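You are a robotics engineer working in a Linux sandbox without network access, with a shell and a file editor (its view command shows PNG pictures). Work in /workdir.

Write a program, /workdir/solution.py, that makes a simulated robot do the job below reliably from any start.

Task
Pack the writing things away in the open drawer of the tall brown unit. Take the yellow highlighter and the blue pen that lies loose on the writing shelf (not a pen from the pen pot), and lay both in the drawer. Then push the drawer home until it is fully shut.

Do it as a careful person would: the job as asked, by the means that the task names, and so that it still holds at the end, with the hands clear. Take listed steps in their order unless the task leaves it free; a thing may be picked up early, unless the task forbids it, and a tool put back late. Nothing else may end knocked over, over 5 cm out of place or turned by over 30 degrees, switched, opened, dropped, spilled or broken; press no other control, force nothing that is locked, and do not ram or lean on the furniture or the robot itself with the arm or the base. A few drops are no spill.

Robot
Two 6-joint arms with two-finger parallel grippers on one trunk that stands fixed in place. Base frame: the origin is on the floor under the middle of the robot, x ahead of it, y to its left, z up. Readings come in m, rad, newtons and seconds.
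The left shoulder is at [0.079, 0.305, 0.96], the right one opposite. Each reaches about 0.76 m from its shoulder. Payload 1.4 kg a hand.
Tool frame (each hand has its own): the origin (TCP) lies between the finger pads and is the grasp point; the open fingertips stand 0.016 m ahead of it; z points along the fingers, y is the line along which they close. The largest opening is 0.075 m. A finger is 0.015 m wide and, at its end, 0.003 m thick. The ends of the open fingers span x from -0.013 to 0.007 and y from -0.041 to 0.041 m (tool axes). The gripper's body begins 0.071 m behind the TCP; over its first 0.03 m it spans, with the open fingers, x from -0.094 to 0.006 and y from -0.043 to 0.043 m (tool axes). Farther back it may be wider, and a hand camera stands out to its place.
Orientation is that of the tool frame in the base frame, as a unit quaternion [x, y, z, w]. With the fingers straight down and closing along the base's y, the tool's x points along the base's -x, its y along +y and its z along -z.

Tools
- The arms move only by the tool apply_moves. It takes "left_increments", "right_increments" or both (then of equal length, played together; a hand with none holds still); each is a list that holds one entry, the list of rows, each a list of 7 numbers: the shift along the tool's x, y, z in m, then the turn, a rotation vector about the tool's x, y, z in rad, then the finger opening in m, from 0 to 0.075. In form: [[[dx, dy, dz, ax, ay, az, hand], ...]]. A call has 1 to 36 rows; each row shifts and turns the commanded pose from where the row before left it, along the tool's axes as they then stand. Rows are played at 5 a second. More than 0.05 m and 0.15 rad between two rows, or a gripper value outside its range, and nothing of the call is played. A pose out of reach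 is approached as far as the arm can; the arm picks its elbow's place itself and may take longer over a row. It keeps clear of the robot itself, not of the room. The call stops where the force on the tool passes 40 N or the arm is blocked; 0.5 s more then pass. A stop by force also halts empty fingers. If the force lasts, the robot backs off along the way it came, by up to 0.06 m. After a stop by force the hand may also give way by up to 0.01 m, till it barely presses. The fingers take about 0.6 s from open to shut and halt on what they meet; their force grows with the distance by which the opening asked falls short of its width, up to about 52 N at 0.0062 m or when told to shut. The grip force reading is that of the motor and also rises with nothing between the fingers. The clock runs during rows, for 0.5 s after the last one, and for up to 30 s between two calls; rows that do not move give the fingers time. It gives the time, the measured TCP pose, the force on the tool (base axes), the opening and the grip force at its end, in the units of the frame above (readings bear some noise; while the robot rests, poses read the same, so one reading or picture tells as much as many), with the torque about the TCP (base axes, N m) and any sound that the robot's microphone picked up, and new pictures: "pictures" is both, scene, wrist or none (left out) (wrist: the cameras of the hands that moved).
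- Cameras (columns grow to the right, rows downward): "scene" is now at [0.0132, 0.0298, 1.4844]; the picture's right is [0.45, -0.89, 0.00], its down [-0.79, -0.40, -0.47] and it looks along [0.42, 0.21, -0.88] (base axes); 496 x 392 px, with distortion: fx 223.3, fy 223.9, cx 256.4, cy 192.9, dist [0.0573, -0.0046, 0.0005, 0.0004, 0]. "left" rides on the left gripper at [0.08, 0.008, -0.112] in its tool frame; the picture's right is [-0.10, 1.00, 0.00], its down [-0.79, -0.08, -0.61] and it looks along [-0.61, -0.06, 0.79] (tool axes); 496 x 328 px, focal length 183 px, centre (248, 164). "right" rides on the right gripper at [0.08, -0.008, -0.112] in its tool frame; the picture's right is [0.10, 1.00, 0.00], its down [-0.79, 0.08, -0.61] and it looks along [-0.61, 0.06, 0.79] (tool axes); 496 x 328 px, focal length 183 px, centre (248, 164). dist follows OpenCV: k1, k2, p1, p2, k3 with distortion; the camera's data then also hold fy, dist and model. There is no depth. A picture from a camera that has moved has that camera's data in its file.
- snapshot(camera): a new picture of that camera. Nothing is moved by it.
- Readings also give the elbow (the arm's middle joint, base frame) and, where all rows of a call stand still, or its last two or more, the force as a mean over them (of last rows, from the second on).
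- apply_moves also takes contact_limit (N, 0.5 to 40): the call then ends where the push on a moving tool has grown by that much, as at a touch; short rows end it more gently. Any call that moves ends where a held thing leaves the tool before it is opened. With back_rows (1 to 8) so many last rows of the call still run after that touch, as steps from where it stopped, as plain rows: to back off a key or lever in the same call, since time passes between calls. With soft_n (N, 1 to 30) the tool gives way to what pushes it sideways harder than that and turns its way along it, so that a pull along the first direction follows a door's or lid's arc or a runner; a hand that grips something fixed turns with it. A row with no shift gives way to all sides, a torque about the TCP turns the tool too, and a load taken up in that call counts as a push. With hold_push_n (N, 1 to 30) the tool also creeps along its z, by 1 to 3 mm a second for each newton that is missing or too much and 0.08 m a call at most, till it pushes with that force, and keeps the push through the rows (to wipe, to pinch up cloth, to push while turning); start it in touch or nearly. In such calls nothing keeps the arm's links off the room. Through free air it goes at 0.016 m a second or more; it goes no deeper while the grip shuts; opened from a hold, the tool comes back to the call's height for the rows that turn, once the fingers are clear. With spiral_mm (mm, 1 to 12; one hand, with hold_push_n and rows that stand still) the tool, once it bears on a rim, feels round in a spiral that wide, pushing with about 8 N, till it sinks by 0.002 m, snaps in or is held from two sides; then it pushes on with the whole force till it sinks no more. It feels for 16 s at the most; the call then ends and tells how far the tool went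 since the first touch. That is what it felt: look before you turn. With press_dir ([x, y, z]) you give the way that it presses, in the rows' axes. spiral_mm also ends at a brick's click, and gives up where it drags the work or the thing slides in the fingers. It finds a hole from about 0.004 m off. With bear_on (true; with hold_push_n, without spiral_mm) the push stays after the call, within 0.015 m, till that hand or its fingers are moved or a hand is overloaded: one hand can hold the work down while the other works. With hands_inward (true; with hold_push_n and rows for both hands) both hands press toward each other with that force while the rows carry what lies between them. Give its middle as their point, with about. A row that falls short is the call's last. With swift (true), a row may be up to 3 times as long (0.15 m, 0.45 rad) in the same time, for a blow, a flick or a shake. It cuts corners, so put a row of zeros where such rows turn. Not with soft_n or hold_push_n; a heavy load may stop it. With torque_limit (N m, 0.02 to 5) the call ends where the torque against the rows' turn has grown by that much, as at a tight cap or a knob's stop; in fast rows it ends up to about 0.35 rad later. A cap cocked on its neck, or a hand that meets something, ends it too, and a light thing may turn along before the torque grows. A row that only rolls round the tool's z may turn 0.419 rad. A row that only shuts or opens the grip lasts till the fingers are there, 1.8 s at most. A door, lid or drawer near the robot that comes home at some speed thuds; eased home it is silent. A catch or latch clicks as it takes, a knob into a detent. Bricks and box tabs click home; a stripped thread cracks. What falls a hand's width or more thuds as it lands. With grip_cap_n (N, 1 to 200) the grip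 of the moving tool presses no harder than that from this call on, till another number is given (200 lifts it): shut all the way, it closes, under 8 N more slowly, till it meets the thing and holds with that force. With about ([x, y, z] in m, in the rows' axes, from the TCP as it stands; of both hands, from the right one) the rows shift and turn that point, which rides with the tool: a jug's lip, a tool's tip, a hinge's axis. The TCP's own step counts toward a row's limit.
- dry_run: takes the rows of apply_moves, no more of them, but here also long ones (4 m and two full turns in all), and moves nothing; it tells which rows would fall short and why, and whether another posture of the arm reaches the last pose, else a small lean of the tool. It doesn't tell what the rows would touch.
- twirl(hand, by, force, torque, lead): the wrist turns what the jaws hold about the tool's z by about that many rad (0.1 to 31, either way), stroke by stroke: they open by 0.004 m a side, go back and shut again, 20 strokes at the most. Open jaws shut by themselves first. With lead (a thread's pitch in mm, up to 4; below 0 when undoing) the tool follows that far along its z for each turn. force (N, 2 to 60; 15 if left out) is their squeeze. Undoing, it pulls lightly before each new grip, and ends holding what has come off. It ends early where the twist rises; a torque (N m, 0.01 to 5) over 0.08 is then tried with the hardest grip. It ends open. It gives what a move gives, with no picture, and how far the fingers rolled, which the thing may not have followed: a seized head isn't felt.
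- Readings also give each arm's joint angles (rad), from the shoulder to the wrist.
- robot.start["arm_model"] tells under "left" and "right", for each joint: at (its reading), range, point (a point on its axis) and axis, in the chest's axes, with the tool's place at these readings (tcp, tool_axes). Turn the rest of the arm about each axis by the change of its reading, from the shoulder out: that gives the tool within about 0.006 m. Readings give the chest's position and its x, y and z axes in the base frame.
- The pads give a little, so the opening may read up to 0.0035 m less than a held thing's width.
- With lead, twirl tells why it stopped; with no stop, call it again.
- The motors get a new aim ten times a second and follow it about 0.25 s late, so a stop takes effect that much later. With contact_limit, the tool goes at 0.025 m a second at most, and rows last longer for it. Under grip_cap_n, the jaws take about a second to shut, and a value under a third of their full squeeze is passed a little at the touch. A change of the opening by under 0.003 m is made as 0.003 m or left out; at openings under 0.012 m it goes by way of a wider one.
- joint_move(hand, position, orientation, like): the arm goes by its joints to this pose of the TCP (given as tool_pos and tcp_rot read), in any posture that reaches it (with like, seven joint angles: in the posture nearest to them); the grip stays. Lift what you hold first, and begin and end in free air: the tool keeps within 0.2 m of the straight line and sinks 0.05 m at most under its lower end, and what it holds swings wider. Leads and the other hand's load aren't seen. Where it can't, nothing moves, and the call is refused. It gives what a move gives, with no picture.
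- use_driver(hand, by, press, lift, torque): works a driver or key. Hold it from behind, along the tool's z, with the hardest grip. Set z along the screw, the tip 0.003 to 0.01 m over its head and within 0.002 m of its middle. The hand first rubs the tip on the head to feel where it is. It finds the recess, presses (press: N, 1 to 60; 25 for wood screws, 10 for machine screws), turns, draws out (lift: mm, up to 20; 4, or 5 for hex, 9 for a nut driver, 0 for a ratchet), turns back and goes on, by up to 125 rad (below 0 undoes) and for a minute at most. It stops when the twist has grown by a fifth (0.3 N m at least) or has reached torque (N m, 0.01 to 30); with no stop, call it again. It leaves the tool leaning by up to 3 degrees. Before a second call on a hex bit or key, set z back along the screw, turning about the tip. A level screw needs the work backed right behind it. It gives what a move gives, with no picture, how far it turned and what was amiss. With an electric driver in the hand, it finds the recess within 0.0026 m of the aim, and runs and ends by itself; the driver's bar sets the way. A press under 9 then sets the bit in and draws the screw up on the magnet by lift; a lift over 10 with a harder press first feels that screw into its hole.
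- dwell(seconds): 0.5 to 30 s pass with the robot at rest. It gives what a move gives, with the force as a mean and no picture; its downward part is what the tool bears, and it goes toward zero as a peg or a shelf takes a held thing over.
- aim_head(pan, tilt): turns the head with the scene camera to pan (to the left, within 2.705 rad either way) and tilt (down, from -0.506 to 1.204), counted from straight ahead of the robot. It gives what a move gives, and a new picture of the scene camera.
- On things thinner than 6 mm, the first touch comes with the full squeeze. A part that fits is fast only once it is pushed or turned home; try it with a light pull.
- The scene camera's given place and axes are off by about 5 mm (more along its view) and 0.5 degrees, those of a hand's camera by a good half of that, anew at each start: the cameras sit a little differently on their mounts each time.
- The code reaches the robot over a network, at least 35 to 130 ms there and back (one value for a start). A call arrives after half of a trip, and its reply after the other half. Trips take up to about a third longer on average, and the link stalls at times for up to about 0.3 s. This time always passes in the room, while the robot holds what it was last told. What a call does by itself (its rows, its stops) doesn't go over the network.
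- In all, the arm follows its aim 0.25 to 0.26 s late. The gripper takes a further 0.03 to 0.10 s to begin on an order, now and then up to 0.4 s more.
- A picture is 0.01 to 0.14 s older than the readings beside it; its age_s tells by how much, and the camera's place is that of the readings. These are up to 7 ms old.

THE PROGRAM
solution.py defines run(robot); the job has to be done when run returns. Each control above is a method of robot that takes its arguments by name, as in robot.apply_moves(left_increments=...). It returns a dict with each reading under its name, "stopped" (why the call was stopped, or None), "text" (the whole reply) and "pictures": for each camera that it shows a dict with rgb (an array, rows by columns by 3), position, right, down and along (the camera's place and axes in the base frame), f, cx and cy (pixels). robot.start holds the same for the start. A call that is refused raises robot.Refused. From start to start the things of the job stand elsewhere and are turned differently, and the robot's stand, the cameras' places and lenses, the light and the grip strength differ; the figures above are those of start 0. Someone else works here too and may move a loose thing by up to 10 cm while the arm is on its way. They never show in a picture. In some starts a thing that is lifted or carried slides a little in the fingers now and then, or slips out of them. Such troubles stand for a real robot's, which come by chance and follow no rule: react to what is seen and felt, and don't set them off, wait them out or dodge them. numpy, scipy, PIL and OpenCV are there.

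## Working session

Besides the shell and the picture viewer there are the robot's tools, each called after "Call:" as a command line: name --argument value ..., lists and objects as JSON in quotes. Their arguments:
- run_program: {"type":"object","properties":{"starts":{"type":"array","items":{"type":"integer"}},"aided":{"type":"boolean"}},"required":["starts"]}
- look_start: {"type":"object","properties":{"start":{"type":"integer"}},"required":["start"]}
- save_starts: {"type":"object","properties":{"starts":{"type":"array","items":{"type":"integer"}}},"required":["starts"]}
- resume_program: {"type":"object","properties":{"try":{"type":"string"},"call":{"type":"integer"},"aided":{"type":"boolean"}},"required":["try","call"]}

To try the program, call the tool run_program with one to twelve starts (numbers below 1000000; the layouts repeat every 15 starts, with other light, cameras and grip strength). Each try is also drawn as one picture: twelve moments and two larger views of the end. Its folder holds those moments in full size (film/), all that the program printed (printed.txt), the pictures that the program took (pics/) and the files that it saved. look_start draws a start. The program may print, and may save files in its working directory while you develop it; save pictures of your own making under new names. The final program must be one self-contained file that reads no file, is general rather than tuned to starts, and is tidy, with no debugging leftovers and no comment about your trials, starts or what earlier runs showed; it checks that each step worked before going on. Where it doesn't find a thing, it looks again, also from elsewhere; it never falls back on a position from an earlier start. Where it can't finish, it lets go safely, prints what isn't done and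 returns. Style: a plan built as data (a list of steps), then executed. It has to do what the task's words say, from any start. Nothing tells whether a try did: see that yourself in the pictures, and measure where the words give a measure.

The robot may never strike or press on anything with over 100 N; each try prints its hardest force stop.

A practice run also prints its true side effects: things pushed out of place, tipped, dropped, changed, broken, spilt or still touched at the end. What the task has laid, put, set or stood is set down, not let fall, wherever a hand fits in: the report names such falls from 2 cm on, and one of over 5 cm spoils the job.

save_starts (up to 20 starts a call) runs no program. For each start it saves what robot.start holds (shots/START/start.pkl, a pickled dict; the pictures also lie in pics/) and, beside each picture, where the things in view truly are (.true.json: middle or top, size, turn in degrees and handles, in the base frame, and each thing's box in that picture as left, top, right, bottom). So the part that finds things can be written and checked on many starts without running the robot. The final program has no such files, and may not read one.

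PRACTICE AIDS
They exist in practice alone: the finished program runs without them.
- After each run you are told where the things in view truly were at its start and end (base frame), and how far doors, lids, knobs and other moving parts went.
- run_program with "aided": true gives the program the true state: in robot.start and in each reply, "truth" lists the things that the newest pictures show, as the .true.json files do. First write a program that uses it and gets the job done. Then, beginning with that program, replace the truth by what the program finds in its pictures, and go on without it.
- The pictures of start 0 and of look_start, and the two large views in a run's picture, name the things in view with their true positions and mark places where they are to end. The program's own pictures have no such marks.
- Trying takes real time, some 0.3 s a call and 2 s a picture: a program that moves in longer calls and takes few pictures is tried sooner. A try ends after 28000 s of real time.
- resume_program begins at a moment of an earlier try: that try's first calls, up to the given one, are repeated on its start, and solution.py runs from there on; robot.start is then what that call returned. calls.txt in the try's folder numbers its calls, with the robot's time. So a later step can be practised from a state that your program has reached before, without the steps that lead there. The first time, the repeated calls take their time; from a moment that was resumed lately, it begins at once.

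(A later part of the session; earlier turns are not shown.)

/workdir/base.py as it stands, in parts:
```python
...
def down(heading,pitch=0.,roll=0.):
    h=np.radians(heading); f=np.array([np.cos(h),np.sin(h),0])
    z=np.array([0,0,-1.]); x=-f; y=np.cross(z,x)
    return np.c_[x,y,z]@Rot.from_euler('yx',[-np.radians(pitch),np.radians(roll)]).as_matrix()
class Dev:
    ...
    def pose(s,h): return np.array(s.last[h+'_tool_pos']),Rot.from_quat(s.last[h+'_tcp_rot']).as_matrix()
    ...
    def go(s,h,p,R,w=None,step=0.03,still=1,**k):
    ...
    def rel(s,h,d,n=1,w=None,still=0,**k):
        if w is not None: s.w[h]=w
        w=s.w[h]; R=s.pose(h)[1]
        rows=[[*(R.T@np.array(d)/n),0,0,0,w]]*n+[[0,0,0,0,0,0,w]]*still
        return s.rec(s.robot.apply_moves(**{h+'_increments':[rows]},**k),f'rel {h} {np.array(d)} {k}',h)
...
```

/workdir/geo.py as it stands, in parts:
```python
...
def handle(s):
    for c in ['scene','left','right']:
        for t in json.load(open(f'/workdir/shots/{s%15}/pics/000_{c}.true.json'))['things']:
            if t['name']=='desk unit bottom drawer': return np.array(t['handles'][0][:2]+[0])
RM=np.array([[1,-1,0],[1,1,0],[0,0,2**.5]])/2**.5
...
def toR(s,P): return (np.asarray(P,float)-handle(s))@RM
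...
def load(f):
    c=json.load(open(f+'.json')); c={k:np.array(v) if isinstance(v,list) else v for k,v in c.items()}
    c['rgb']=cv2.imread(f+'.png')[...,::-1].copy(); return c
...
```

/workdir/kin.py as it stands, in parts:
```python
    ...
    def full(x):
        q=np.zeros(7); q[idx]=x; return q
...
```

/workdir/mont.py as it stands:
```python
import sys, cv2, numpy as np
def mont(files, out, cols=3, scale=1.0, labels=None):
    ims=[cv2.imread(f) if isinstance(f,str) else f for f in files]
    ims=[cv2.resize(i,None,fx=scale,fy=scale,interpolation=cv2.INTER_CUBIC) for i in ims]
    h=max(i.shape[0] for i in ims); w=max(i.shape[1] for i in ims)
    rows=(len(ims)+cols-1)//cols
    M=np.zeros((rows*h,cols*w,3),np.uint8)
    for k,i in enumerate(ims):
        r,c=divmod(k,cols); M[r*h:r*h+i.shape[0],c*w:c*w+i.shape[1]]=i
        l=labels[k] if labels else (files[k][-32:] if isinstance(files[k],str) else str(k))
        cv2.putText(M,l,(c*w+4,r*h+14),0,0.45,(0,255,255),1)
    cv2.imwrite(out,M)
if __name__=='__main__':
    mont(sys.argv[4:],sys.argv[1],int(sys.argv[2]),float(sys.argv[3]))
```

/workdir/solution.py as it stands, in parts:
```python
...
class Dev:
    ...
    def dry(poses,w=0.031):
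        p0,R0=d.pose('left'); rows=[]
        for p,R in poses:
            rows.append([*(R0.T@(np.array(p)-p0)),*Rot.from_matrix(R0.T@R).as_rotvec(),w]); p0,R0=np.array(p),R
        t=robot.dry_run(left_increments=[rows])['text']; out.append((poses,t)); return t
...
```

View /workdir/start0/pics/000_scene.png

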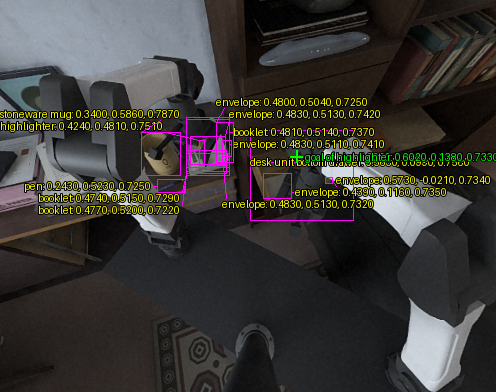

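```bash
cd /workdir; python3 -c "
import pickle,numpy as np
S=pickle.load(open('shots/0/start.pkl','rb'))
print(S.keys())
print(S['arm_model'])
print({k:(v if k!='rgb' else v.shape) for k,v in S['pictures']['scene'].items()})
print({k:(v if k!='rgb' else v.shape) for k,v in S['pictures']['left'].items()})
"; ls runs/008_start8 runs/008_start8/film runs/008_start8/pics; cat shots/0/pics/000_scene.true.json | head -c 2500
```

```text
dict_keys(['stopped', 'text', 'clock', 'left_tool_pos', 'left_tcp_rot', 'left_ft_force', 'left_torque', 'left_grip_width', 'left_finger_force', 'left_joint angles', 'left_elbow', 'right_tool_pos', 'right_tcp_rot', 'right_ft_force', 'right_torque', 'right_grip_width', 'right_finger_force', 'right_joint angles', 'right_elbow', 'chest position', 'chest axes', 'head pan, tilt', 'pictures', 'arm_model'])
{'left': {'at': [-0.27332, 0.05725, 0.0, 1.93208, 1.15227, 1.5701, -0.28414], 'range': [[-2.58309, 3.01942], [-1.53589, 2.05949], [0.0, 0.0], [0.03491, 3.05433], [-1.53589, 1.53589], [0.03491, 3.10669], [-2.05949, 2.05949]], 'point': [[0.06, 0.3, -0.0409], [0.0793, 0.3054, 0.0], [0.0793, 0.3054, 0.0], [0.0938, 0.3094, 0.2636], [0.3328, 0.3765, 0.2188], [0.3708, 0.3871, 0.1448], [0.3328, 0.3765, 0.1095]], 'axis': [[0.0, 0.0, -1.0], [-0.27, 0.9629, 0.0], [0.0, 0.0, 0.0], [-0.27, 0.9629, 0.0], [-0.27, 0.9629, 0.0], [0.9629, 0.27, 0.0], [-0.0002, 0.0007, 1.0]], 'slides': [False, False, False, False, False, False, False], 'tcp': [0.2888, 0.3768, -0.0215], 'tool_axes': [[-0.9999, 0.0109, -0.0002], [0.0109, 0.9999, -0.0007], [0.0002, -0.0007, -1.0]]}, 'right': {'at': [0.91996, 0.59289, 0.0, 1.30324, 1.24337, 1.56591, 0.9149], 'range': [[-2.58309, 3.01942], [-1.53589, 2.05949], [0.0, 0.0], [0.03491, 3.05433], [-1.53589, 1.53589], [0.03491, 3.10669], [-2.05949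, 2.05949]], 'point': [[0.06, -0.3, -0.0409], [0.0721, -0.2841, 0.0], [0.0721, -0.2841, 0.0], [0.1615, -0.1667, 0.2189], [0.3137, 0.0332, 0.1975], [0.3378, 0.0648, 0.1236], [0.3138, 0.0335, 0.0882]], 'axis': [[0.0, 0.0, 1.0], [-0.7956, 0.6058, 0.0], [0.0, 0.0, 0.0], [-0.7956, 0.6058, 0.0], [-0.7956, 0.6058, 0.0], [-0.6058, -0.7956, -0.0022], [-0.0026, 0.0047, -1.0]], 'slides': [False, False, False, False, False, False, False], 'tcp': [0.2694, 0.0339, -0.0427], 'tool_axes': [[-1.0, -0.0052, 0.0026], [-0.0051, 1.0, 0.0047], [-0.0026, 0.0047, -1.0]]}}
{'position': array([0.0132, 0.0298, 1.4844]), 'right': array([ 0.4496, -0.8932,  0.    ]), 'down': array([-0.7872, -0.3963, -0.4725]), 'along': array([ 0.422 ,  0.2124, -0.8813]), 'f': 223.3, 'cx': 256.4, 'cy': 192.9, 'fy': 223.9, 'dist': array([ 0.0573, -0.0046,  0.0005,  0.0004,  0.    ]), 'model': 'radial', 'age_s': 0.042, 'rgb': (392, 496, 3)}
{'position': array([0.2083, 0.3847, 1.0495]), 'right': array([ 0.1103,  0.9939, -0.0019]), 'down': array([ 0.7858, -0.086 ,  0.6124]), 'along': array([ 0.6085, -0.0691, -0.7905]), 'f': 183.4, 'cx': 248.0, 'cy': 164.0, 'age_s': 0.042, 'rgb': (328, 496, 3)}
runs/008_start8:
calls.txt
film
film.png
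log.pkl
pics
printed.txt
solution.py

runs/008_start8/film:
00_0s.png
01_6s.png
02_6s.png
03_9s.png
04_14s.png
05_20s.png
06_20s.png
07_25s.png
08_31s.png
09_33s.png
10_33s.png
11_33s.png

runs/008_start8/pics:
000_left.json
000_left.png
000_right.json
000_right.png
000_scene.json
000_scene.png
005_left.json
005_left.png
006_scene.json
006_scene.png
008_left.json
008_left.png
009_left.json
009_left.png
010_left.json
010_left.png
016_left.json
016_left.png
018_left.json
018_left.png
024_left.json
024_left.png
025_left.json
025_left.png
025_scene.json
025_scene.png
{"time_s": 0.0, "things": [{"name": "pen", "centre": [0.243, 0.523, 0.725], "size": [0.142, 0.012, 0.01], "yaw": -34.0, "tilt": 0, "foot_top_z": [0.72, 0.73], "box": [157, 179, 185, 192]}, {"name": "desk unit drawer1", "top": [0.602, 0.138, 0.733], "size": [0.37, 0.394], "yaw": -45.0}, {"name": "highlighter", "centre": [0.424, 0.481, 0.751], "size": [0.122, 0.017, 0.017], "yaw": 45.0, "tilt": 0, "foot_top_z": [0.743, 0.76], "box": [199, 140, 204, 165]}, {"name": "desk unit bottom drawer", "centre": [0.563, 0.099, 0.756], "handles": [[0.428, -0.035, 0.768]], "moves": "slides", "axis": [-0.71, -0.71, 0.0], "now": 0.2, "shut_open": [0.0, 0.3], "box": [250, 130, 353, 220]}, {"name": "envelope", "centre": [0.439, 0.116, 0.735], "size": [0.162, 0.114, 0.001], "yaw": -47.0, "tilt": 0, "foot_top_z": [0.735, 0.736], "box": [263, 173, 291, 198]}, {"name": "stoneware mug", "centre": [0.34, 0.586, 0.787], "size": [0.141, 0.108, 0.135], "yaw": -30.0, "tilt": 0, "foot_top_z": [0.72, 0.855], "handles": [[0.395, 0.554, 0.797]], "box": [141, 132, 180, 175]}, {"name": "envelope", "centre": [0.483, 0.511, 0.741], "size": [0.15, 0.22, 0.001], "yaw": 136.0, "tilt": 0, "foot_top_z": [0.741, 0.742], "box": [186, 119, 229, 167]}, {"name":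 "envelope", "centre": [0.483, 0.513, 0.742], "size": [0.115, 0.2, 0.001], "yaw": 142.0, "tilt": 0, "foot_top_z": [0.742, 0.743], "box": [190, 136, 225, 164]}, {"name": "booklet", "centre": [0.481, 0.514, 0.737], "size": [0.15, 0.25, 0.008], "yaw": 136.0, "tilt": 0, "foot_top_z": [0.733, 0.741], "box": [186, 117, 229, 171]}, {"name": "booklet", "centre": [0.474, 0.515, 0.729], "size": [0.15, 0.26, 0.006], "yaw": 132.0, "tilt": 0, "foot_top_z": [0.726, 0.732], "box": [186, 150, 226, 173]}, {"name": "envelope", "centre": [0.48, 0.504, 0.725], "size": [0.16, 0.23, 0.001], "yaw": 139.0, "tilt": 0, "foot_top_z": [0.725, 0.726], "box": [216, 122, 233, 162]}, {"name": "envelope", "centre": [0.483, 0.513, 0.732], "size": [0.155, 0.22, 0.001], "yaw": 142.0, "tilt": 0, "foot_top_z": [0.732, 0.733], "box": [222, 140, 231, 156]}, {"name": "booklet", "centre": [0.477, 0.52, 0.722], "size": [0.16, 0.28, 0.005], "yaw": 135.0, "tilt": 0, "foot_top_z": [0.72, 0.725], "box": [186, 153, 229, 175]}, {"name": "faceted glass", "centre": [0.262, 0.693, 0.782], "size": [0.066, 0.064, 0.125], "yaw": 45.0, "tilt": 0, "foot_top_z": [0.72, 0.845]}, {"name": "envelope", "centre": [0.573, -0.021, 0.734], "size": [0.162, 0.114, 0.001], "yaw": -44.0, "tilt": 0, "foot_top_z": [0
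```

```bash
cd /workdir; python3 -c "
import json,numpy as np
from geo import *
for s in range(15):
    T={}
    for c in ['scene','left','right']:
        for t in json.load(open(f'shots/{s}/pics/000_{c}.true.json'))['things']: T[t['name']]=t
    if s==0: print(list(T))
    h=handle(s); uv=h@RM
    S=pickle.load(open(f'shots/{s}/start.pkl','rb'))
    out=f'{s} uv {uv[:2].round(3)} L {S[\"left_tool_pos\"]} R {S[\"right_tool_pos\"]}'
    for n,t in T.items():
        if 'pen' in n and 'pot' not in n or 'highl' in n:
            p=t.get('middle',t.get('top')); out+=f'\n    {n} {p} {toR(s,p).round(3)} {t.get(\"turn\",t.get(\"turn_deg\"))}'
    print(out)
"
```

```text
['pen', 'desk unit drawer1', 'highlighter', 'desk unit bottom drawer', 'envelope', 'stoneware mug', 'booklet', 'faceted glass']
0 uv [ 0.278 -0.327] L [0.2889, 0.3769, 0.9384] R [0.2693, 0.034, 0.9171]
    pen None [nan nan nan] None
    highlighter None [nan nan nan] None
1 uv [ 0.228 -0.378] L [0.2285, 0.6144, 0.9144] R [0.2714, 0.0179, 0.9174]
    pen None [nan nan nan] None
    highlighter None [nan nan nan] None
    pencil None [nan nan nan] None
    marker pen None [nan nan nan] None
2 uv [ 0.228 -0.378] L [0.2959, 0.2626, 1.0156] R [0.2716, 0.0075, 0.9175]
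    pen None [nan nan nan] None
    highlighter None [nan nan nan] None
3 uv [ 0.228 -0.378] L [0.2686, 0.3248, 0.9157] R [0.2716, -0.0087, 0.9161]
    pen None [nan nan nan] None
    highlighter None [nan nan nan] None
    pencil None [nan nan nan] None
4 uv [ 0.177 -0.378] L [0.2188, 0.1635, 1.012] R [0.2725, -0.0181, 0.9171]
    pen None [nan nan nan] None
    highlighter None [nan nan nan] None
5 uv [ 0.278 -0.378] L [0.2996, 0.2601, 1.0153] R [0.2713, 0.0181, 0.9451]
    pen None [nan nan nan] None
    highlighter None [nan nan nan] None
6 uv [ 0.228 -0.378] L [0.1928, 0.5153, 0.9946] R [0.2737, -0.0068, 0.9174]
    pen None [nan nan nan] None
    highlighter None [nan nan nan] None
    pencil None [nan nan nan] None
    marker pen None [nan nan nan] None
7 uv [ 0.228 -0.328] L [0.2336, 0.2399, 0.9879] R [0.2677, 0.0486, 0.9175]
    pen None [nan nan nan] None
    highlighter None [nan nan nan] None
8 uv [ 0.178 -0.328] L [0.1028, 0.6297, 0.99] R [0.2729, -0.0094, 0.9676]
    pen None [nan nan nan] None
    highlighter None [nan nan nan] None
    pencil None [nan nan nan] None
    marker pen None [nan nan nan] None
9 uv [ 0.278 -0.378] L [0.3273, 0.3146, 1.007] R [0.2712, -0.0124, 0.945]
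    pen None [nan nan nan] None
    highlighter None [nan nan nan] None
10 uv [ 0.228 -0.378] L [0.3085, 0.3449, 0.9165] R [0.2716, 0.0184, 0.9176]
    pen None [nan nan nan] None
    highlighter None [nan nan nan] None
    pencil None [nan nan nan] None
11 uv [ 0.228 -0.378] L [0.2667, 0.2002, 1.0156] R [0.2728, -0.0295, 0.9169]
    pen None [nan nan nan] None
    highlighter None [nan nan nan] None
12 uv [ 0.328 -0.378] L [0.3194, 0.3446, 1.0204] R [0.2719, -0.0051, 0.9173]
    pen None [nan nan nan] None
    highlighter None [nan nan nan] None
13 uv [ 0.328 -0.279] L [0.2569, 0.3861, 0.9541] R [0.2672, 0.0467, 0.9168]
    pen None [nan nan nan] None
    highlighter None [nan nan nan] None
14 uv [ 0.228 -0.378] L [0.2879, 0.2697, 0.9708] R [0.2716, 0.017, 0.9168]
    pen None [nan nan nan] None
    highlighter None [nan nan nan] None
```

```bash
cd /workdir; python3 -c "
import json,numpy as np
from geo import *
for s in range(15):
    T={}
    for c in ['scene','left','right']:
        for t in json.load(open(f'shots/{s}/pics/000_{c}.true.json'))['things']: T[t['name']]=t
    h=handle(s); uv=h@RM
    out=f'{s} uv {uv[:2].round(3)}'
    for n,t in T.items():
        if 'pen' in n or 'highl' in n:
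            p=t.get('centre'); out+=f' | {n} {p[:2]} {toR(s,p).round(3)} {t.get(\"yaw\")}'
    print(out)
"
python3 mont.py view/sv.png 3 1.3 runs/008_start{8,12,6,4,11,14}/pics/006_scene.png; python3 mont.py view/sv2.png 3 1.3 runs/008_start{8,12,6,4,11,14}/pics/005_left.png
```

```text
0 uv [ 0.278 -0.327] | pen [0.243, 0.523] [0.264 0.525 0.725] -34.0 | highlighter [0.424, 0.481] [0.362 0.368 0.751] 45.0
1 uv [ 0.228 -0.378] | pen [0.391, 0.708] [0.549 0.602 0.795] -134.0 | highlighter [0.424, 0.41] [0.362 0.368 0.751] 45.0 | pencil [0.379, 0.659] [0.506 0.576 0.809] 106.0 | marker pen [0.357, 0.679] [0.505 0.605 0.791] 152.0 | pen pot [0.371, 0.689] [0.522 0.602 0.769] 45.0
2 uv [ 0.228 -0.378] | pen [0.255, 0.435] [0.26  0.505 0.725] 137.0 | highlighter [0.424, 0.41] [0.362 0.368 0.751] 45.0
3 uv [ 0.228 -0.378] | pen [0.204, 0.47] [0.249 0.566 0.725] -46.0 | highlighter [0.424, 0.41] [0.362 0.368 0.751] 45.0 | pencil [0.379, 0.659] [0.506 0.576 0.809] 106.0
4 uv [ 0.177 -0.378] | pen [0.216, 0.401] [0.259 0.509 0.725] -37.0 | highlighter [0.389, 0.375] [0.363 0.368 0.751] 45.0
5 uv [ 0.278 -0.378] | pen [0.279, 0.467] [0.25  0.511 0.725] -38.0 | highlighter [0.46, 0.445] [0.362 0.368 0.751] 45.0
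6 uv [ 0.228 -0.378] | pen [0.399, 0.683] [0.537 0.578 0.795] 164.0 | highlighter [0.424, 0.41] [0.362 0.368 0.751] 45.0 | pencil [0.362, 0.72] [0.537 0.631 0.809] -75.0 | marker pen [0.357, 0.679] [0.505 0.605 0.791] 152.0
7 uv [ 0.228 -0.328] | pen [0.178, 0.525] [0.269 0.573 0.725] -47.0 | highlighter [0.389, 0.445] [0.362 0.368 0.751] 45.0
8 uv [ 0.178 -0.328] | pen [0.273, 0.697] [0.508 0.628 0.795] -17.0 | highlighter [0.354, 0.41] [0.362 0.368 0.751] 45.0 | pencil [0.292, 0.72] [0.537 0.631 0.809] -75.0 | marker pen [0.287, 0.679] [0.505 0.605 0.791] 152.0
9 uv [ 0.278 -0.378] | pen [0.268, 0.489] [0.257 0.535 0.725] -45.0 | highlighter [0.46, 0.445] [0.362 0.368 0.751] 45.0
10 uv [ 0.228 -0.378] | pen [0.211, 0.482] [0.262 0.569 0.725] 135.0 | highlighter [0.424, 0.41] [0.362 0.368 0.751] 45.0 | pencil [0.379, 0.659] [0.506 0.576 0.809] 106.0
11 uv [ 0.228 -0.378] | pen [0.319, 0.374] [0.262 0.416 0.725] 138.0 | highlighter [0.424, 0.41] [0.362 0.368 0.751] 45.0
12 uv [ 0.328 -0.378] | pen [0.32, 0.526] [0.27  0.523 0.725] -37.0 | highlighter [0.495, 0.481] [0.362 0.368 0.751] 45.0
13 uv [ 0.328 -0.279] | pen [0.238, 0.584] [0.253 0.523 0.725] -48.0 | highlighter [0.424, 0.551] [0.361 0.368 0.751] 45.0
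14 uv [ 0.228 -0.378] | pen [0.221, 0.467] [0.259 0.552 0.725] 116.0 | highlighter [0.424, 0.41] [0.362 0.368 0.751] 45.0
```

View /workdir/view/sv.png

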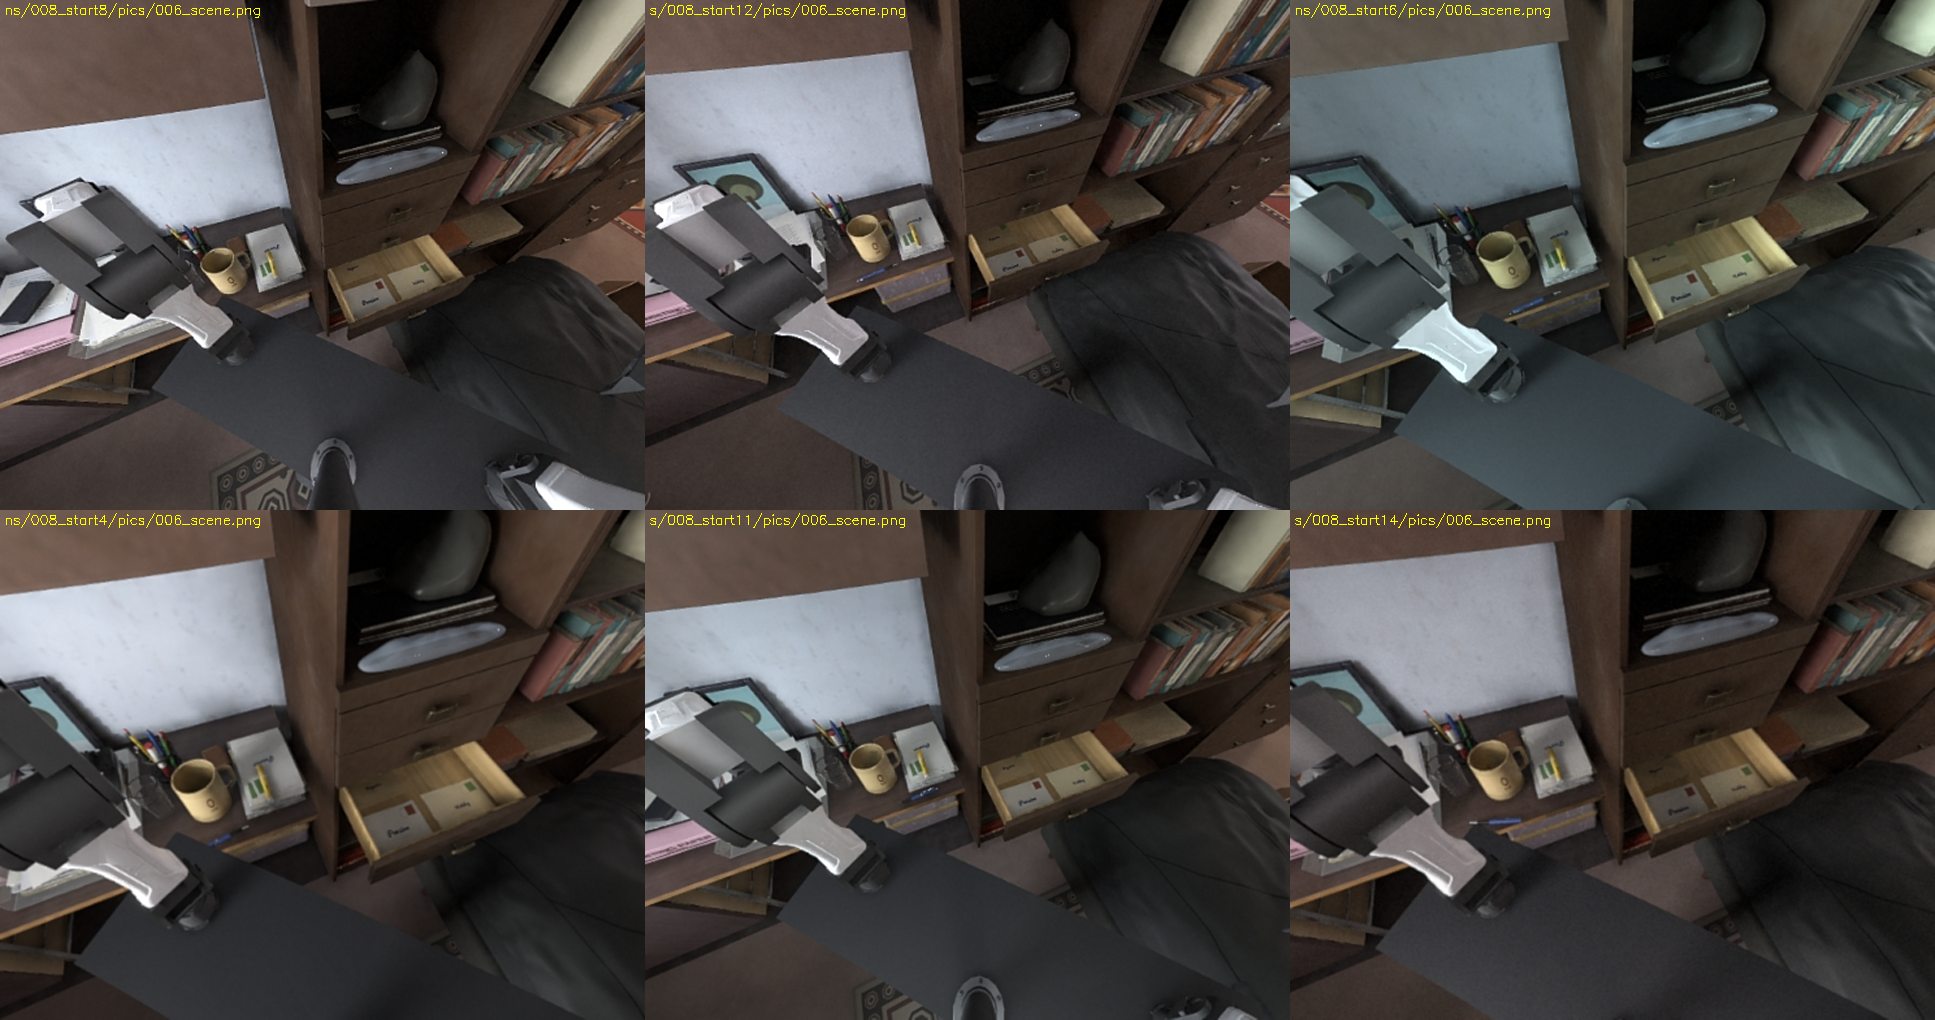

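View /workdir/view/sv2.png

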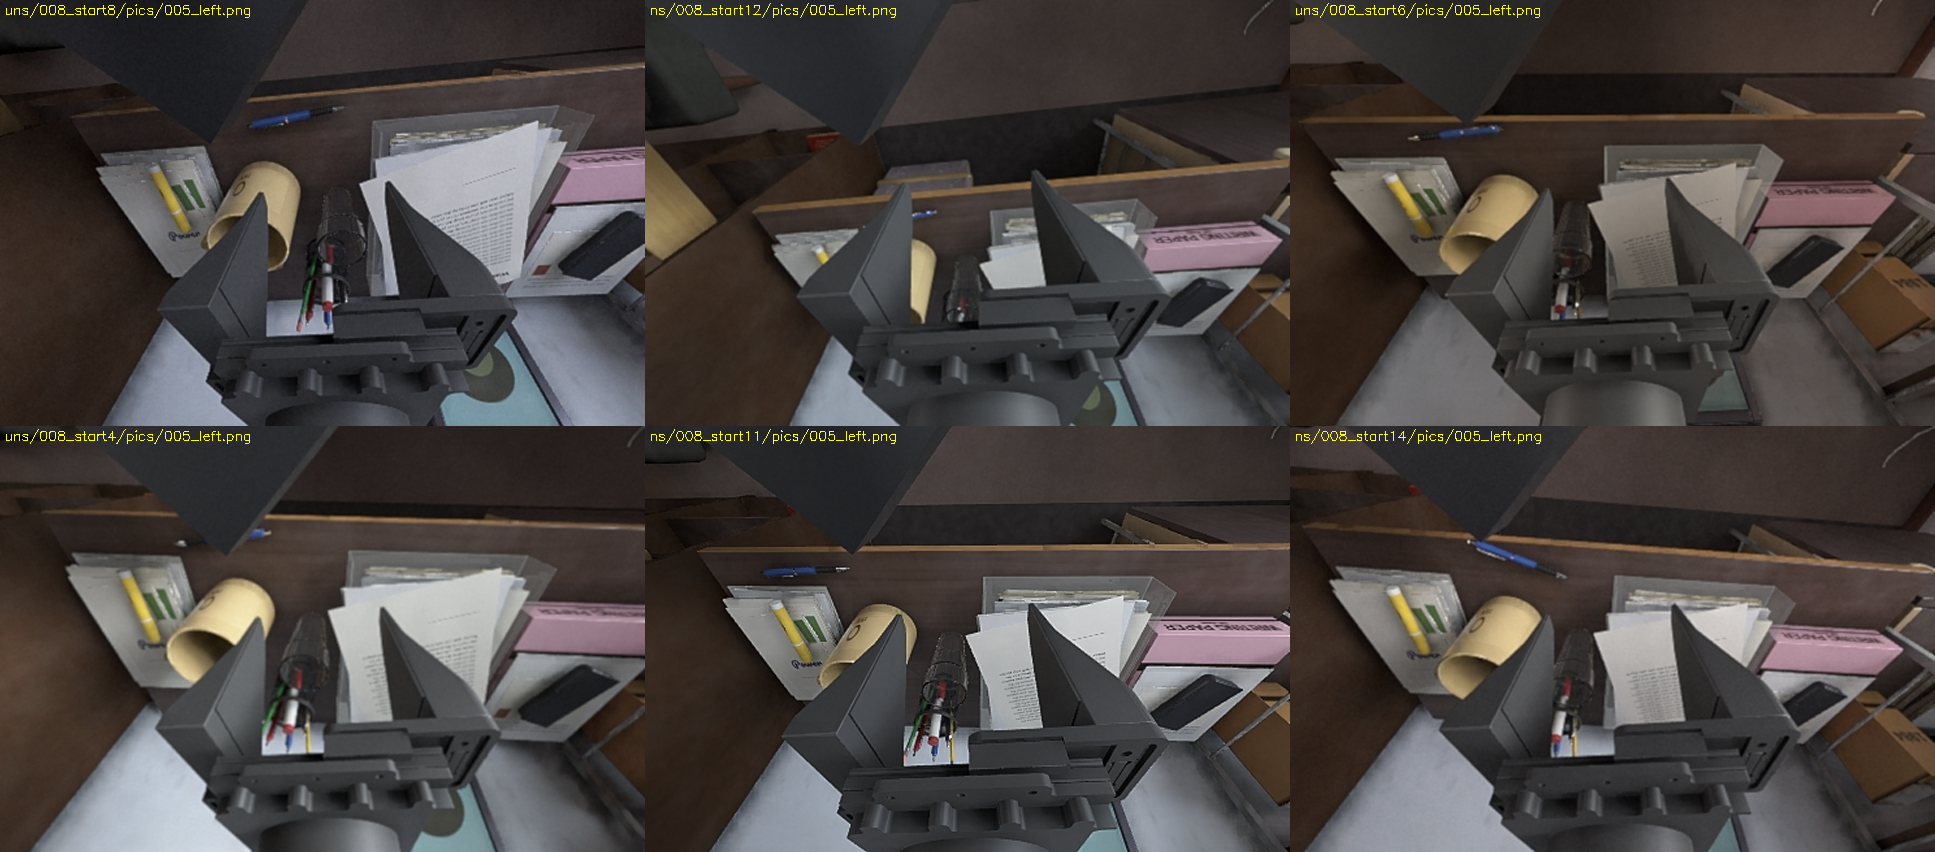

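```bash
cd /workdir; python3 -c "
import pickle
o=pickle.load(open('runs/009_start13/dry.pkl','rb'))
print(o[0][1]); print(o[1][1]); print(o[20][1]); print(o[36][1])
"; ls runs/005_start13 runs/005_start13/pics view | head -80; grep -n "" runs/008_start12/printed.txt | cut -c1-260 | sed -n 12,40p
```

```text
left hand would fall short: row 3 (row 3: the arm would meet the robot's body; short by 0.006 m and 0.0 rad; no clear posture reaches the last pose from here; it does with the tool turned by [-0.157, -0.209, -0.035] rad about the base axes)
every row is in reach
left hand would fall short: row 3 (row 3: the arm would meet the robot's body; short by 0.028 m and 0.0 rad; no clear posture reaches the last pose from here; it does with the tool turned by [-0.401, 0.314, 0.087] rad about the base axes)
left hand would fall short: row 3 (row 3: joint 6 at its end (1 is at the shoulder); short by 0.047 m and 0.0 rad; no clear posture reaches the last pose from here)
runs/005_start13:
calls.txt
film
film.png
log.pkl
pics
printed.txt
solution.py

runs/005_start13/pics:
000_left.json
000_left.png
000_right.json
000_right.png
000_scene.json
000_scene.png
007_scene.json
007_scene.png
008_left.json
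008_left.png
008_scene.json
008_scene.png
009_left.json
009_left.png
009_scene.json
009_scene.png
010_scene.json
010_scene.png
011_scene.json
011_scene.png
012_scene.json
012_scene.png

view:
a.png
l1.png
s1.png
s2.png
sv.png
sv2.png
12:13 go left [0.3434 0.3186 0.89  ] | t 25.8 [0.3452, 0.3213, 0.8946] F [3.6, 0.0, 0.3]  w 0.0145 53.2 q [-0.052, 0.108, 0.0, 2.04, 0.829, 1.511, -0.38]  
13:14 go left [0.552  0.1312 0.875 ] | t 28.6 [0.5489, 0.1266, 0.88] F [-10.7, 5.5, -2.7]  w 0.0145 52.8 q [0.412, 1.016, 0.0, 0.716, 1.152, 1.688, -0.41]  
14:15 go left [0.552  0.1312 0.78  ] | t 30.2 [0.5518, 0.1292, 0.7847] F [-3.2, 0.4, 1.2]  w 0.0145 53.1 q [0.408, 1.1, 0.0, 0.935, 0.864, 1.696, -0.417]  
15:16 rel left [ 0.     0.    -0.045] {'contact_limit': 6} | t 31.7 [0.5517, 0.1288, 0.7768] F [-1.5, -0.1, 0.8]  w 0.0145 52.9 q [0.408, 1.112, 0.0, 0.941, 0.846, 1.695, -0.417] stopped in row 4 (left hand): the force on the tool changed by as much as was ask
16:17 rel left [0 0 0] {} | t 33.3 [0.5527, 0.1284, 0.7783] F [-5.0, 2.8, 0.0] [-6.71, 2.88, 0.07] w 0.0275 0.1 q [0.408, 1.112, 0.0, 0.935, 0.852, 1.695, -0.417]  
17:18 go left [0.552  0.1312 0.875 ] | t 34.9 [0.5505, 0.1308, 0.8702] F [-4.0, 1.2, -1.0]  w 0.0275 0.1 q [0.405, 1.049, 0.0, 0.691, 1.162, 1.695, -0.415]  
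18:19 go left [0.3222 0.3256 0.91  ] | t 37.9 [0.3264, 0.3272, 0.913] F [3.4, -0.2, 0.5]  w 0.0275 0.1 q [-0.077, 0.014, 0.0, 2.065, 0.894, 1.506, -0.412]  
19:[('pen', array([0.2701, 0.5233, 0.725 ]), -37.0), ('highlighter', array([0.1584, 0.0764, 0.744 ]), -50.0)]
20:20 go left [0.296  0.5441 0.89  ] | t 40.4 [0.2922, 0.5426, 0.8899] F [-2.2, -2.1, -0.4]  w 0.0305 0.1 q [-0.754, 0.206, 0.0, 1.946, 0.862, 1.421, -1.403]  
21:21 go left [0.32  0.526 0.795] | t 42.0 [0.3241, 0.5271, 0.7976] F [-0.8, -0.2, 0.7]  w 0.0305 0.2 q [-0.661, 0.417, 0.0, 2.08, 0.49, 1.421, -1.307]  
22:22 go left [0.32  0.526 0.76 ] | t 43.1 [0.3201, 0.5265, 0.7604] F [-0.9, 0.8, 2.9]  w 0.0305 0.0 q [-0.663, 0.508, 0.0, 2.136, 0.344, 1.428, -1.309]  
23:23 rel left [ 0.    0.   -0.04] {'contact_limit': 6} | t 45.5 [0.3188, 0.5251, 0.7401] F [-2.0, -0.8, 0.4]  w 0.0305 0.1 q [-0.661, 0.569, 0.0, 2.15, 0.274, 1.428, -1.309] stopped in row 9 (left hand): the force on the tool changed by as much as was asked; 
24:24 rel left [0.    0.    0.001] {} | t 46.4 [0.3175, 0.5235, 0.74] F [-2.1, -0.3, 0.1]  w 0.0305 0.0 q [-0.661, 0.569, 0.0, 2.15, 0.283, 1.428, -1.309]  
25:25 rel left [0 0 0] {} | t 48.0 [0.3174, 0.5237, 0.74] F [-0.7, -0.4, -0.2] [-1.41, -0.67, 0.04] w 0.0085 52.8 q [-0.663, 0.569, 0.0, 2.149, 0.284, 1.428, -1.309]  
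26:26 go left [0.32  0.526 0.885] | t 49.8 [0.318, 0.5235, 0.881] F [0.5, -0.3, -2.1]  w 0.0085 53.1 q [-0.66, 0.25, 0.0, 1.93, 0.831, 1.429, -1.306]  
27:27 go left [0.3434 0.3186 0.89  ] | t 52.0 [0.3438, 0.3204, 0.8894] F [-1.8, -0.8, -1.4]  w 0.0085 53.4 q [-0.047, 0.108, 0.0, 2.061, 0.805, 1.511, -0.393]  
28:28 go left [0.5308 0.11   0.875 ] | t 54.8 [0.5362, 0.1115, 0.8843] F [-12.9, 6.1, -3.1]  w 0.0085 53.0 q [0.403, 1.098, 0.0, 0.522, 1.316, 1.552, -0.375]  
29:29 go left [0.5308 0.11   0.78  ] | t 56.4 [0.5303, 0.1104, 0.7828] F [0.8, 0.0, 0.5]  w 0.0085 53.1 q [0.41, 1.117, 0.0, 0.887, 0.96, 1.555, -0.375]  
30:30 rel left [ 0.     0.    -0.045] {'contact_limit': 6} | t 57.4 [0.5278, 0.1111, 0.7815] F [-2.0, 1.3, -0.4]  w 0.0085 53.0 q [0.41, 1.119, 0.0, 0.89, 0.965, 1.557, -0.379] stopped in row 2 (left hand): the force on the tool changed by as much as was asked
31:31 rel left [0 0 0] {} | t 59.0 [0.5299, 0.11, 0.7868] F [-5.7, 2.4, 0.1] [-7.42, 3.38, 0.19] w 0.0275 0.0 q [0.412, 1.119, 0.0, 0.869, 0.983, 1.557, -0.38]  
32:32 go left [0.5308 0.11   0.875 ] | t 60.4 [0.5293, 0.111, 0.8724] F [-8.7, 4.5, -2.6]  w 0.0275 0.1 q [0.41, 1.08, 0.0, 0.602, 1.279, 1.557, -0.38]  
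33:33 go left [0.3222 0.3256 0.91  ] | t 63.4 [0.3248, 0.3251, 0.9081] F [3.1, 0.0, 1.0]  w 0.0275 0.1 q [-0.065, 0.017, 0.0, 2.08, 0.881, 1.515, -0.407]  
34:[('pen', array([0.1294, 0.0898, 0.74  ]), -50.0), ('highlighter', array([0.1584, 0.0764, 0.744 ]), -50.0)]
35:34 go right [ 0.27 -0.2   0.98] | t 65.8 [0.2683, -0.2004, 0.9819] F [1.1, 0.4, 2.1]  w 0.0 36.9 q [0.459, -0.314, 0.0, 2.079, 1.031, 1.634, 0.182]  
36:theta 65
37:35 go right [ 0.4141 -0.0067  0.93  ] | t 68.5 [0.4147, -0.0101, 0.9249] F [-2.7, -1.9, 0.6]  w 0.0 36.7 q [0.648, 0.152, 0.0, 2.3, -0.426, 1.452, -0.054]  
38:36 go right [ 0.4141 -0.0067  0.775 ] | t 70.3 [0.4169, -0.0052, 0.7773] F [-2.7, -0.9, 2.3]  w 0.0 37.0 q [0.653, 0.712, 0.0, 2.382, -1.091, 1.452, -0.058]  
39:37 go right [0.4849 0.064  0.775 ] | t 74.9 [0.4837, 0.0626, 0.7766] F [-4.4, -4.7, 2.2]  w 0.0 37.0 q [0.682, 0.88, 0.0, 1.948, -0.841, 1.47, -0.054]  
40:38 go right [0.5273 0.1064 0.775 ] | t 78.1 [0.5276, 0.1064, 0.775] F [-5.9, -6.2, 3.0]  w 0.0 36.9 q [0.696, 1.035, 0.0, 1.628, -0.714, 1.487, -0.04]  
```

```bash
cd /workdir; cat base.py > solution.py; cat >> solution.py <<'EOF'
import time,re
def run(robot):
    d=Dev(robot); out=[]
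    d.go('right',[0.24,-0.15,1.0],down(0))
    d.go('right',[0.24,-0.42,1.0],down(-30))
    d.go('left',[0.32,0.48,0.98],down(35))
    d.rel('left',[0,0,0],n=3,w=0.032)
    def dry(poses,w=0.032):
        p0,R0=d.pose('left'); rows=[]
        for p,R in poses:
            rows.append([*(R0.T@(np.array(p)-p0)),*Rot.from_matrix(R0.T@R).as_rotvec(),w]); p0,R0=np.array(p),R
        t=robot.dry_run(left_increments=[rows])['text']; out.append((kind,poses,t)); return t
    g=np.random.default_rng(0); t0=time.time()
    A=np.array([0.06,0.3,0]); W=np.array([-0.044,0,-0.166])
    for i in range(1100):
        if i<700:
            kind='plate'
            az=g.uniform(-10,100) if i%4 else g.uniform(-50,10)
            roll=g.choice([-1,1])*g.uniform(55,110) if i%3 else g.uniform(-60,60)
            R=down(az+roll,g.uniform(-15,28),g.uniform(-14,14)); z=g.uniform(0.73,0.80) if i%2 else g.uniform(0.73,0.91)
        else:
            kind='arm'
            az=g.uniform(-50,90); roll=g.uniform(-100,100)
            R=down(az+roll,g.uniform(-10,25),g.uniform(-14,14)); z=g.uniform(0.93,1.02)
        u=np.array([np.cos(np.radians(az)),np.sin(np.radians(az)),0])
        def at(r,z):
            p=A+r*u-R@W; p[2]=z; return p
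        rs=np.linspace(0.32,0.12,34) if kind=='plate' else np.linspace(0.26,0.06,34)
        dry([(A+0.33*u+[0,0,0.96],down(az)),(at(0.35,z),R)]+[(at(r,z),R) for r in rs])
    print(time.time()-t0)
    pickle.dump(out,open('dry.pkl','wb'))
    for o in out[:3]+out[-2:]: print(o[2][:700])
EOF
```

```text
(no output)
```

Call:
run_program --starts '[13]' --aided true

```text
start 13: the program ran to its end; ended at 155 s after 1104 calls; force stops 0; side effects: none; picture: runs/010_start13/film.png
truly, at the start (base frame, m): pen middle [0.238, 0.584, 0.725], turned -48.0 degrees; desk unit drawer1 top [0.602, 0.209, 0.733], turned -45.0 degrees; highlighter middle [0.424, 0.551, 0.751], turned 45.0 degrees; desk unit bottom drawer middle [0.563, 0.169, 0.756], slid to 0.2 (shut 0.0, open 0.3); envelope middle [0.439, 0.186, 0.735], turned -47.0 degrees; stoneware mug middle [0.34, 0.656, 0.787], turned -30.0 degrees; envelope middle [0.573, 0.05, 0.734], turned -44.0 degrees; envelope middle [0.575, 0.053, 0.733], turned -47.0 degrees; envelope middle [0.483, 0.582, 0.741], turned 136.0 degrees; envelope middle [0.484, 0.584, 0.742], turned 142.0 degrees; booklet middle [0.481, 0.585, 0.737], turned 136.0 degrees; booklet middle [0.474, 0.586, 0.729], turned 132.0 degrees; envelope middle [0.48, 0.575, 0.725], turned 139.0 degrees; envelope middle [0.538, 0.283, 0.733], turned -44.0 degrees; envelope middle [0.483, 0.584, 0.732], turned 142.0 degrees; booklet middle [0.477, 0.59, 0.722], turned 135.0 degrees
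truly, at the end (base frame, m): pen middle [0.238, 0.584, 0.725], turned -48.0 degrees; desk unit drawer1 top [0.602, 0.209, 0.733], turned -45.0 degrees; highlighter middle [0.424, 0.551, 0.751], turned 45.0 degrees; desk unit bottom drawer middle [0.563, 0.169, 0.756], slid to 0.2 (shut 0.0, open 0.3); stoneware mug middle [0.34, 0.656, 0.787], turned -30.0 degrees; envelope middle [0.483, 0.582, 0.741], turned 136.0 degrees; envelope middle [0.484, 0.584, 0.742], turned 142.0 degrees; booklet middle [0.481, 0.585, 0.737], turned 136.0 degrees; booklet middle [0.474, 0.586, 0.729], turned 132.0 degrees; envelope middle [0.483, 0.584, 0.732], turned 142.0 degrees; envelope middle [0.48, 0.575, 0.725], turned 139.0 degrees; booklet middle [0.477, 0.59, 0.722], turned 135.0 degrees; faceted glass middle [0.262, 0.764, 0.782], turned 45.0 degrees; wallet middle [0.453, 0.735, 0.729], turned 55.0 degrees; envelope middle [0.538, 0.283, 0.733], turned -44.0 degrees; envelope middle [0.439, 0.186, 0.735], turned -47.0 degrees
truly, parts that move: desk unit bottom drawer slides from 0 (shut) to 300 (open) mm: 200 at the start, 200 to 200 on the way, 200 at the end
1 go right [ 0.24 -0.15  1.  ] | t 2.4 [0.2432, -0.1475, 0.9991] F [1.7, 1.6, 2.5]  w 0.0749 0.1 q [0.59, 0.007, 0.0, 1.744, 1.389, 1.567, 0.59]  
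2 go right [ 0.24 -0.42  1.  ] | t 5.2 [0.2345, -0.4209, 1.0009] F [-3.0, 2.2, -2.1]  w 0.0749 0.1 q [-0.588, -0.059, 0.0, 1.801, 1.4, 1.576, -0.063]  
3 go left [0.32 0.48 0.98] | t 7.3 [0.3202, 0.4792, 0.9799] F [-5.8, -3.1, -4.0]  w 0.0749 0.1 q [-0.602, 0.333, 0.0, 1.433, 1.368, 1.574, 0.002]  
4 rel left [0 0 0] {} | t 8.7 [0.32, 0.4793, 0.9795] F [-2.4, -2.0, -1.3] [-3.16, -2.59, -1.67] w 0.032 0.0 q [-0.602, 0.339, 0.0, 1.429, 1.372, 1.574, 0.002]  
394.12632608413696
left hand would fall short: row 30, 31, 32, 33, 34, 35, 36 (row 30: the arm would meet the robot's body; short by 0.007 m and 0.0 rad; no clear posture reaches the last pose from here)
left hand would fall short: row 30, 31, 32, 33, 34, 35, 36 (row 30: the arm would meet the robot's body; short by 0.006 m and 0.0 rad; no clear posture reaches the last pose from here)
left hand would fall short: row 34, 35, 36 (row 34: the arm would meet the robot's body; short by 0.005 m and 0.0 rad; no clear posture reaches the last pose from here; it does with the tool turned by [0.0, 0.262, -0.07] rad about the base axes)
left hand would fall short: row 27, 28, 29, 30, 31, 32, 33, 34, 35, 36 (row 27: joint 4 at its end (1 is at the shoulder); short by 0.006 m and 0.0 rad; no clear posture reaches the last pose from here)
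left hand would fall short: row 33, 34, 35, 36 (row 33: the arm would meet the robot's body; short by 0.004 m and 0.0 rad; no clear posture reaches the last pose from here)
```

```bash
cd /workdir; cat > fit1.py <<'EOF'
import pickle,re,numpy as np,collections
o=pickle.load(open('runs/010_start13/dry.pkl','rb'))
cnt=collections.Counter(); B=[]
for kind,poses,t in o:
    m=re.search(r'\(row (\d+): (.*?); short by ([\d.]+) m and ([\d.]+)',t)
    if not m: cnt[kind,'ok']+=1; continue
    n=int(m[1]); cnt[kind,m[2],n<=3]+=1
    if n>3:
        p,R=poses[n-1]; q=poses[n-2][0]; u=(q-p)/np.linalg.norm(q-p)
        B.append((kind,m[2],p+u*float(m[3]),R,float(m[3]),float(m[4])))
for k,v in cnt.items(): print(k,v)
pickle.dump(B,open('bound.pkl','wb'))
print(np.percentile([b[4] for b in B],[0,10,50,90,100]),np.percentile([b[5] for b in B],[0,10,50,90,100]))
EOF
python3 fit1.py; python3 mont.py view/a.png 3 1.2 runs/005_start13/pics/0{07,08,09,10,11,12}_scene.png
```

```text
('plate', "the arm would meet the robot's body", False) 658
('plate', 'ok') 42
('arm', 'joint 4 at its end (1 is at the shoulder)', False) 142
('arm', "the arm would meet the robot's body", False) 189
('arm', 'ok') 35
('arm', 'joint 4 at its end (1 is at the shoulder)', True) 34
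[0.003 0.004 0.006 0.008 0.01 ] [0. 0. 0. 0. 0.]
```

View /workdir/view/a.png

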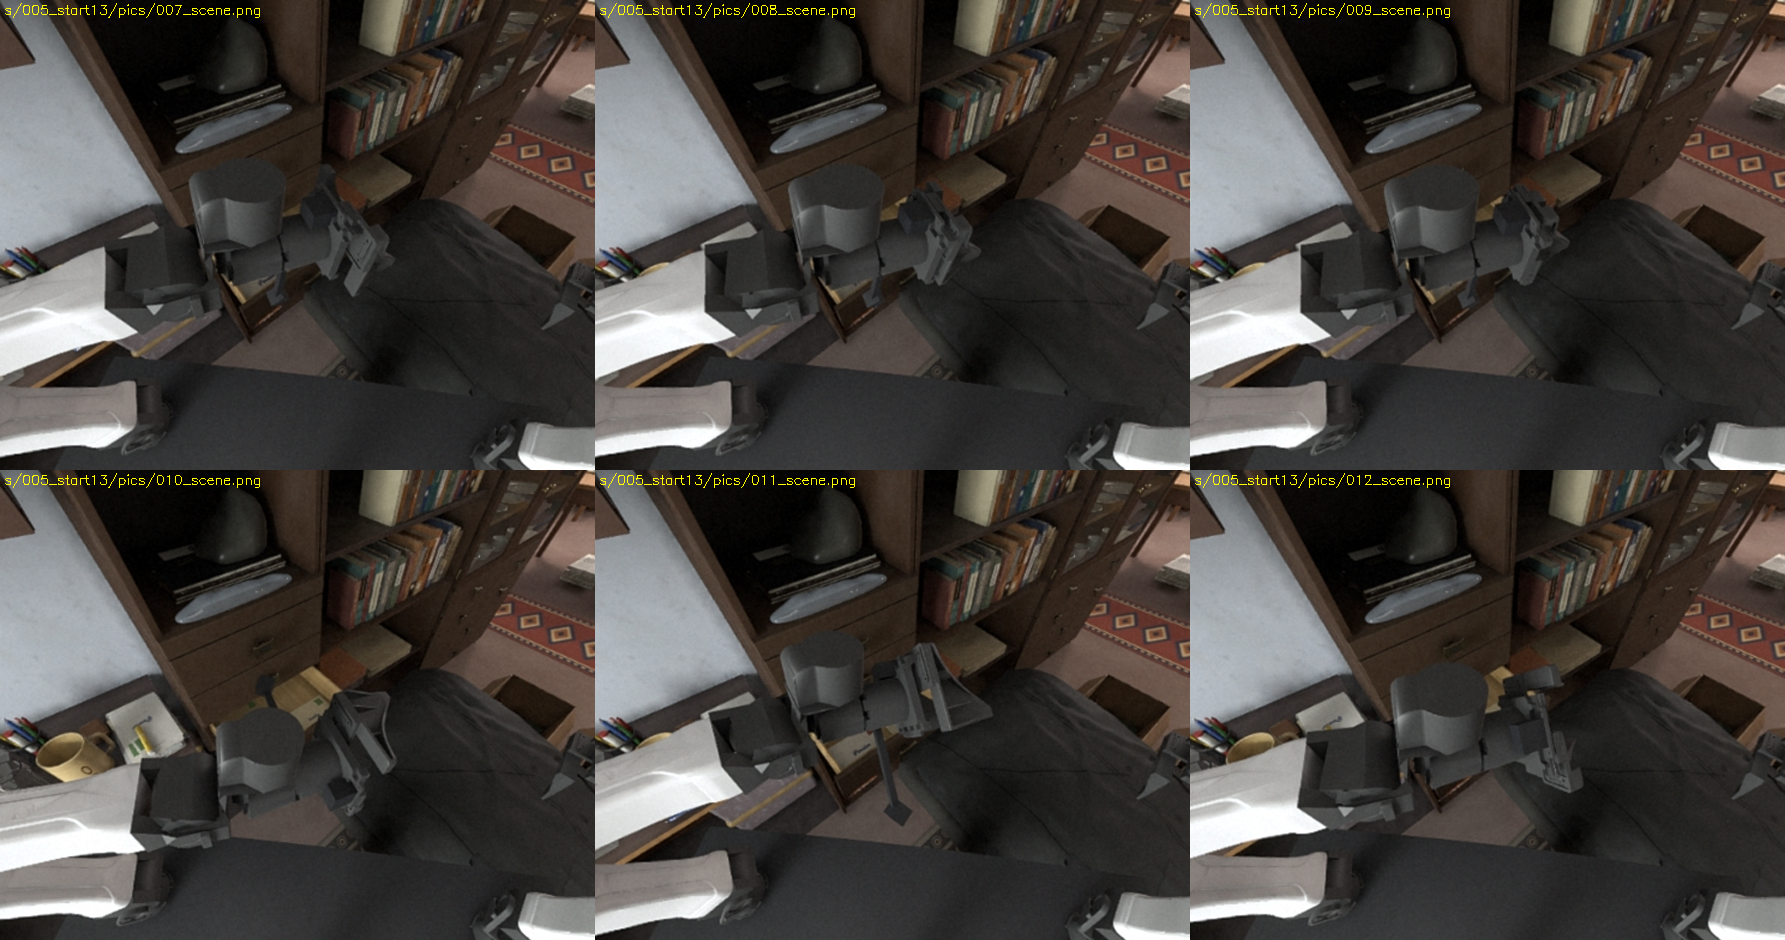

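```bash
cd /workdir; cat > fit2.py <<'EOF'
import pickle,numpy as np,cv2
B=[b for b in pickle.load(open('bound.pkl','rb')) if b[0]=='plate']
def sdbox(P,lo,hi):
    d=np.maximum(np.array(lo)-P,P-np.array(hi)); return np.linalg.norm(np.maximum(d,0),axis=-1)+np.minimum(d.max(-1),0)
res=0.002
X,Y=np.meshgrid(np.arange(-0.16,0.18,res),np.arange(-0.12,0.12,res))
ims=[]
for z in np.arange(0.01,-0.2,-0.014):
    P=np.stack([X,Y,0*X+z],-1); m=np.full(X.shape,9.)
    for _,_,p,R,_,_ in B: m=np.minimum(m,sdbox(P@R.T+p,[-0.07,-0.415,0.843],[0.16,0.415,0.893]))
    im=np.zeros(X.shape+(3,),np.uint8); im[...,1]=np.clip(m/0.04*255,0,255); im[m>0,2]=120
    im=cv2.resize(im,None,fx=2.5,fy=2.5,interpolation=cv2.INTER_NEAREST)
    for v in np.arange(-0.15,0.17,0.05):
        im[::3,int((v+0.16)/res*2.5)]=200
        if abs(v)<0.12: im[int((v+0.12)/res*2.5),::3]=200
    cv2.putText(im,'z %.3f'%z,(5,15),0,0.5,(255,255,255)); ims.append(im)
ims+= [ims[0]*0]*(16-len(ims))
cv2.imwrite('view/a.png',np.vstack([np.hstack(ims[i:i+4]) for i in range(0,16,4)]))
EOF
python3 fit2.py
```

```text
(no output)
```

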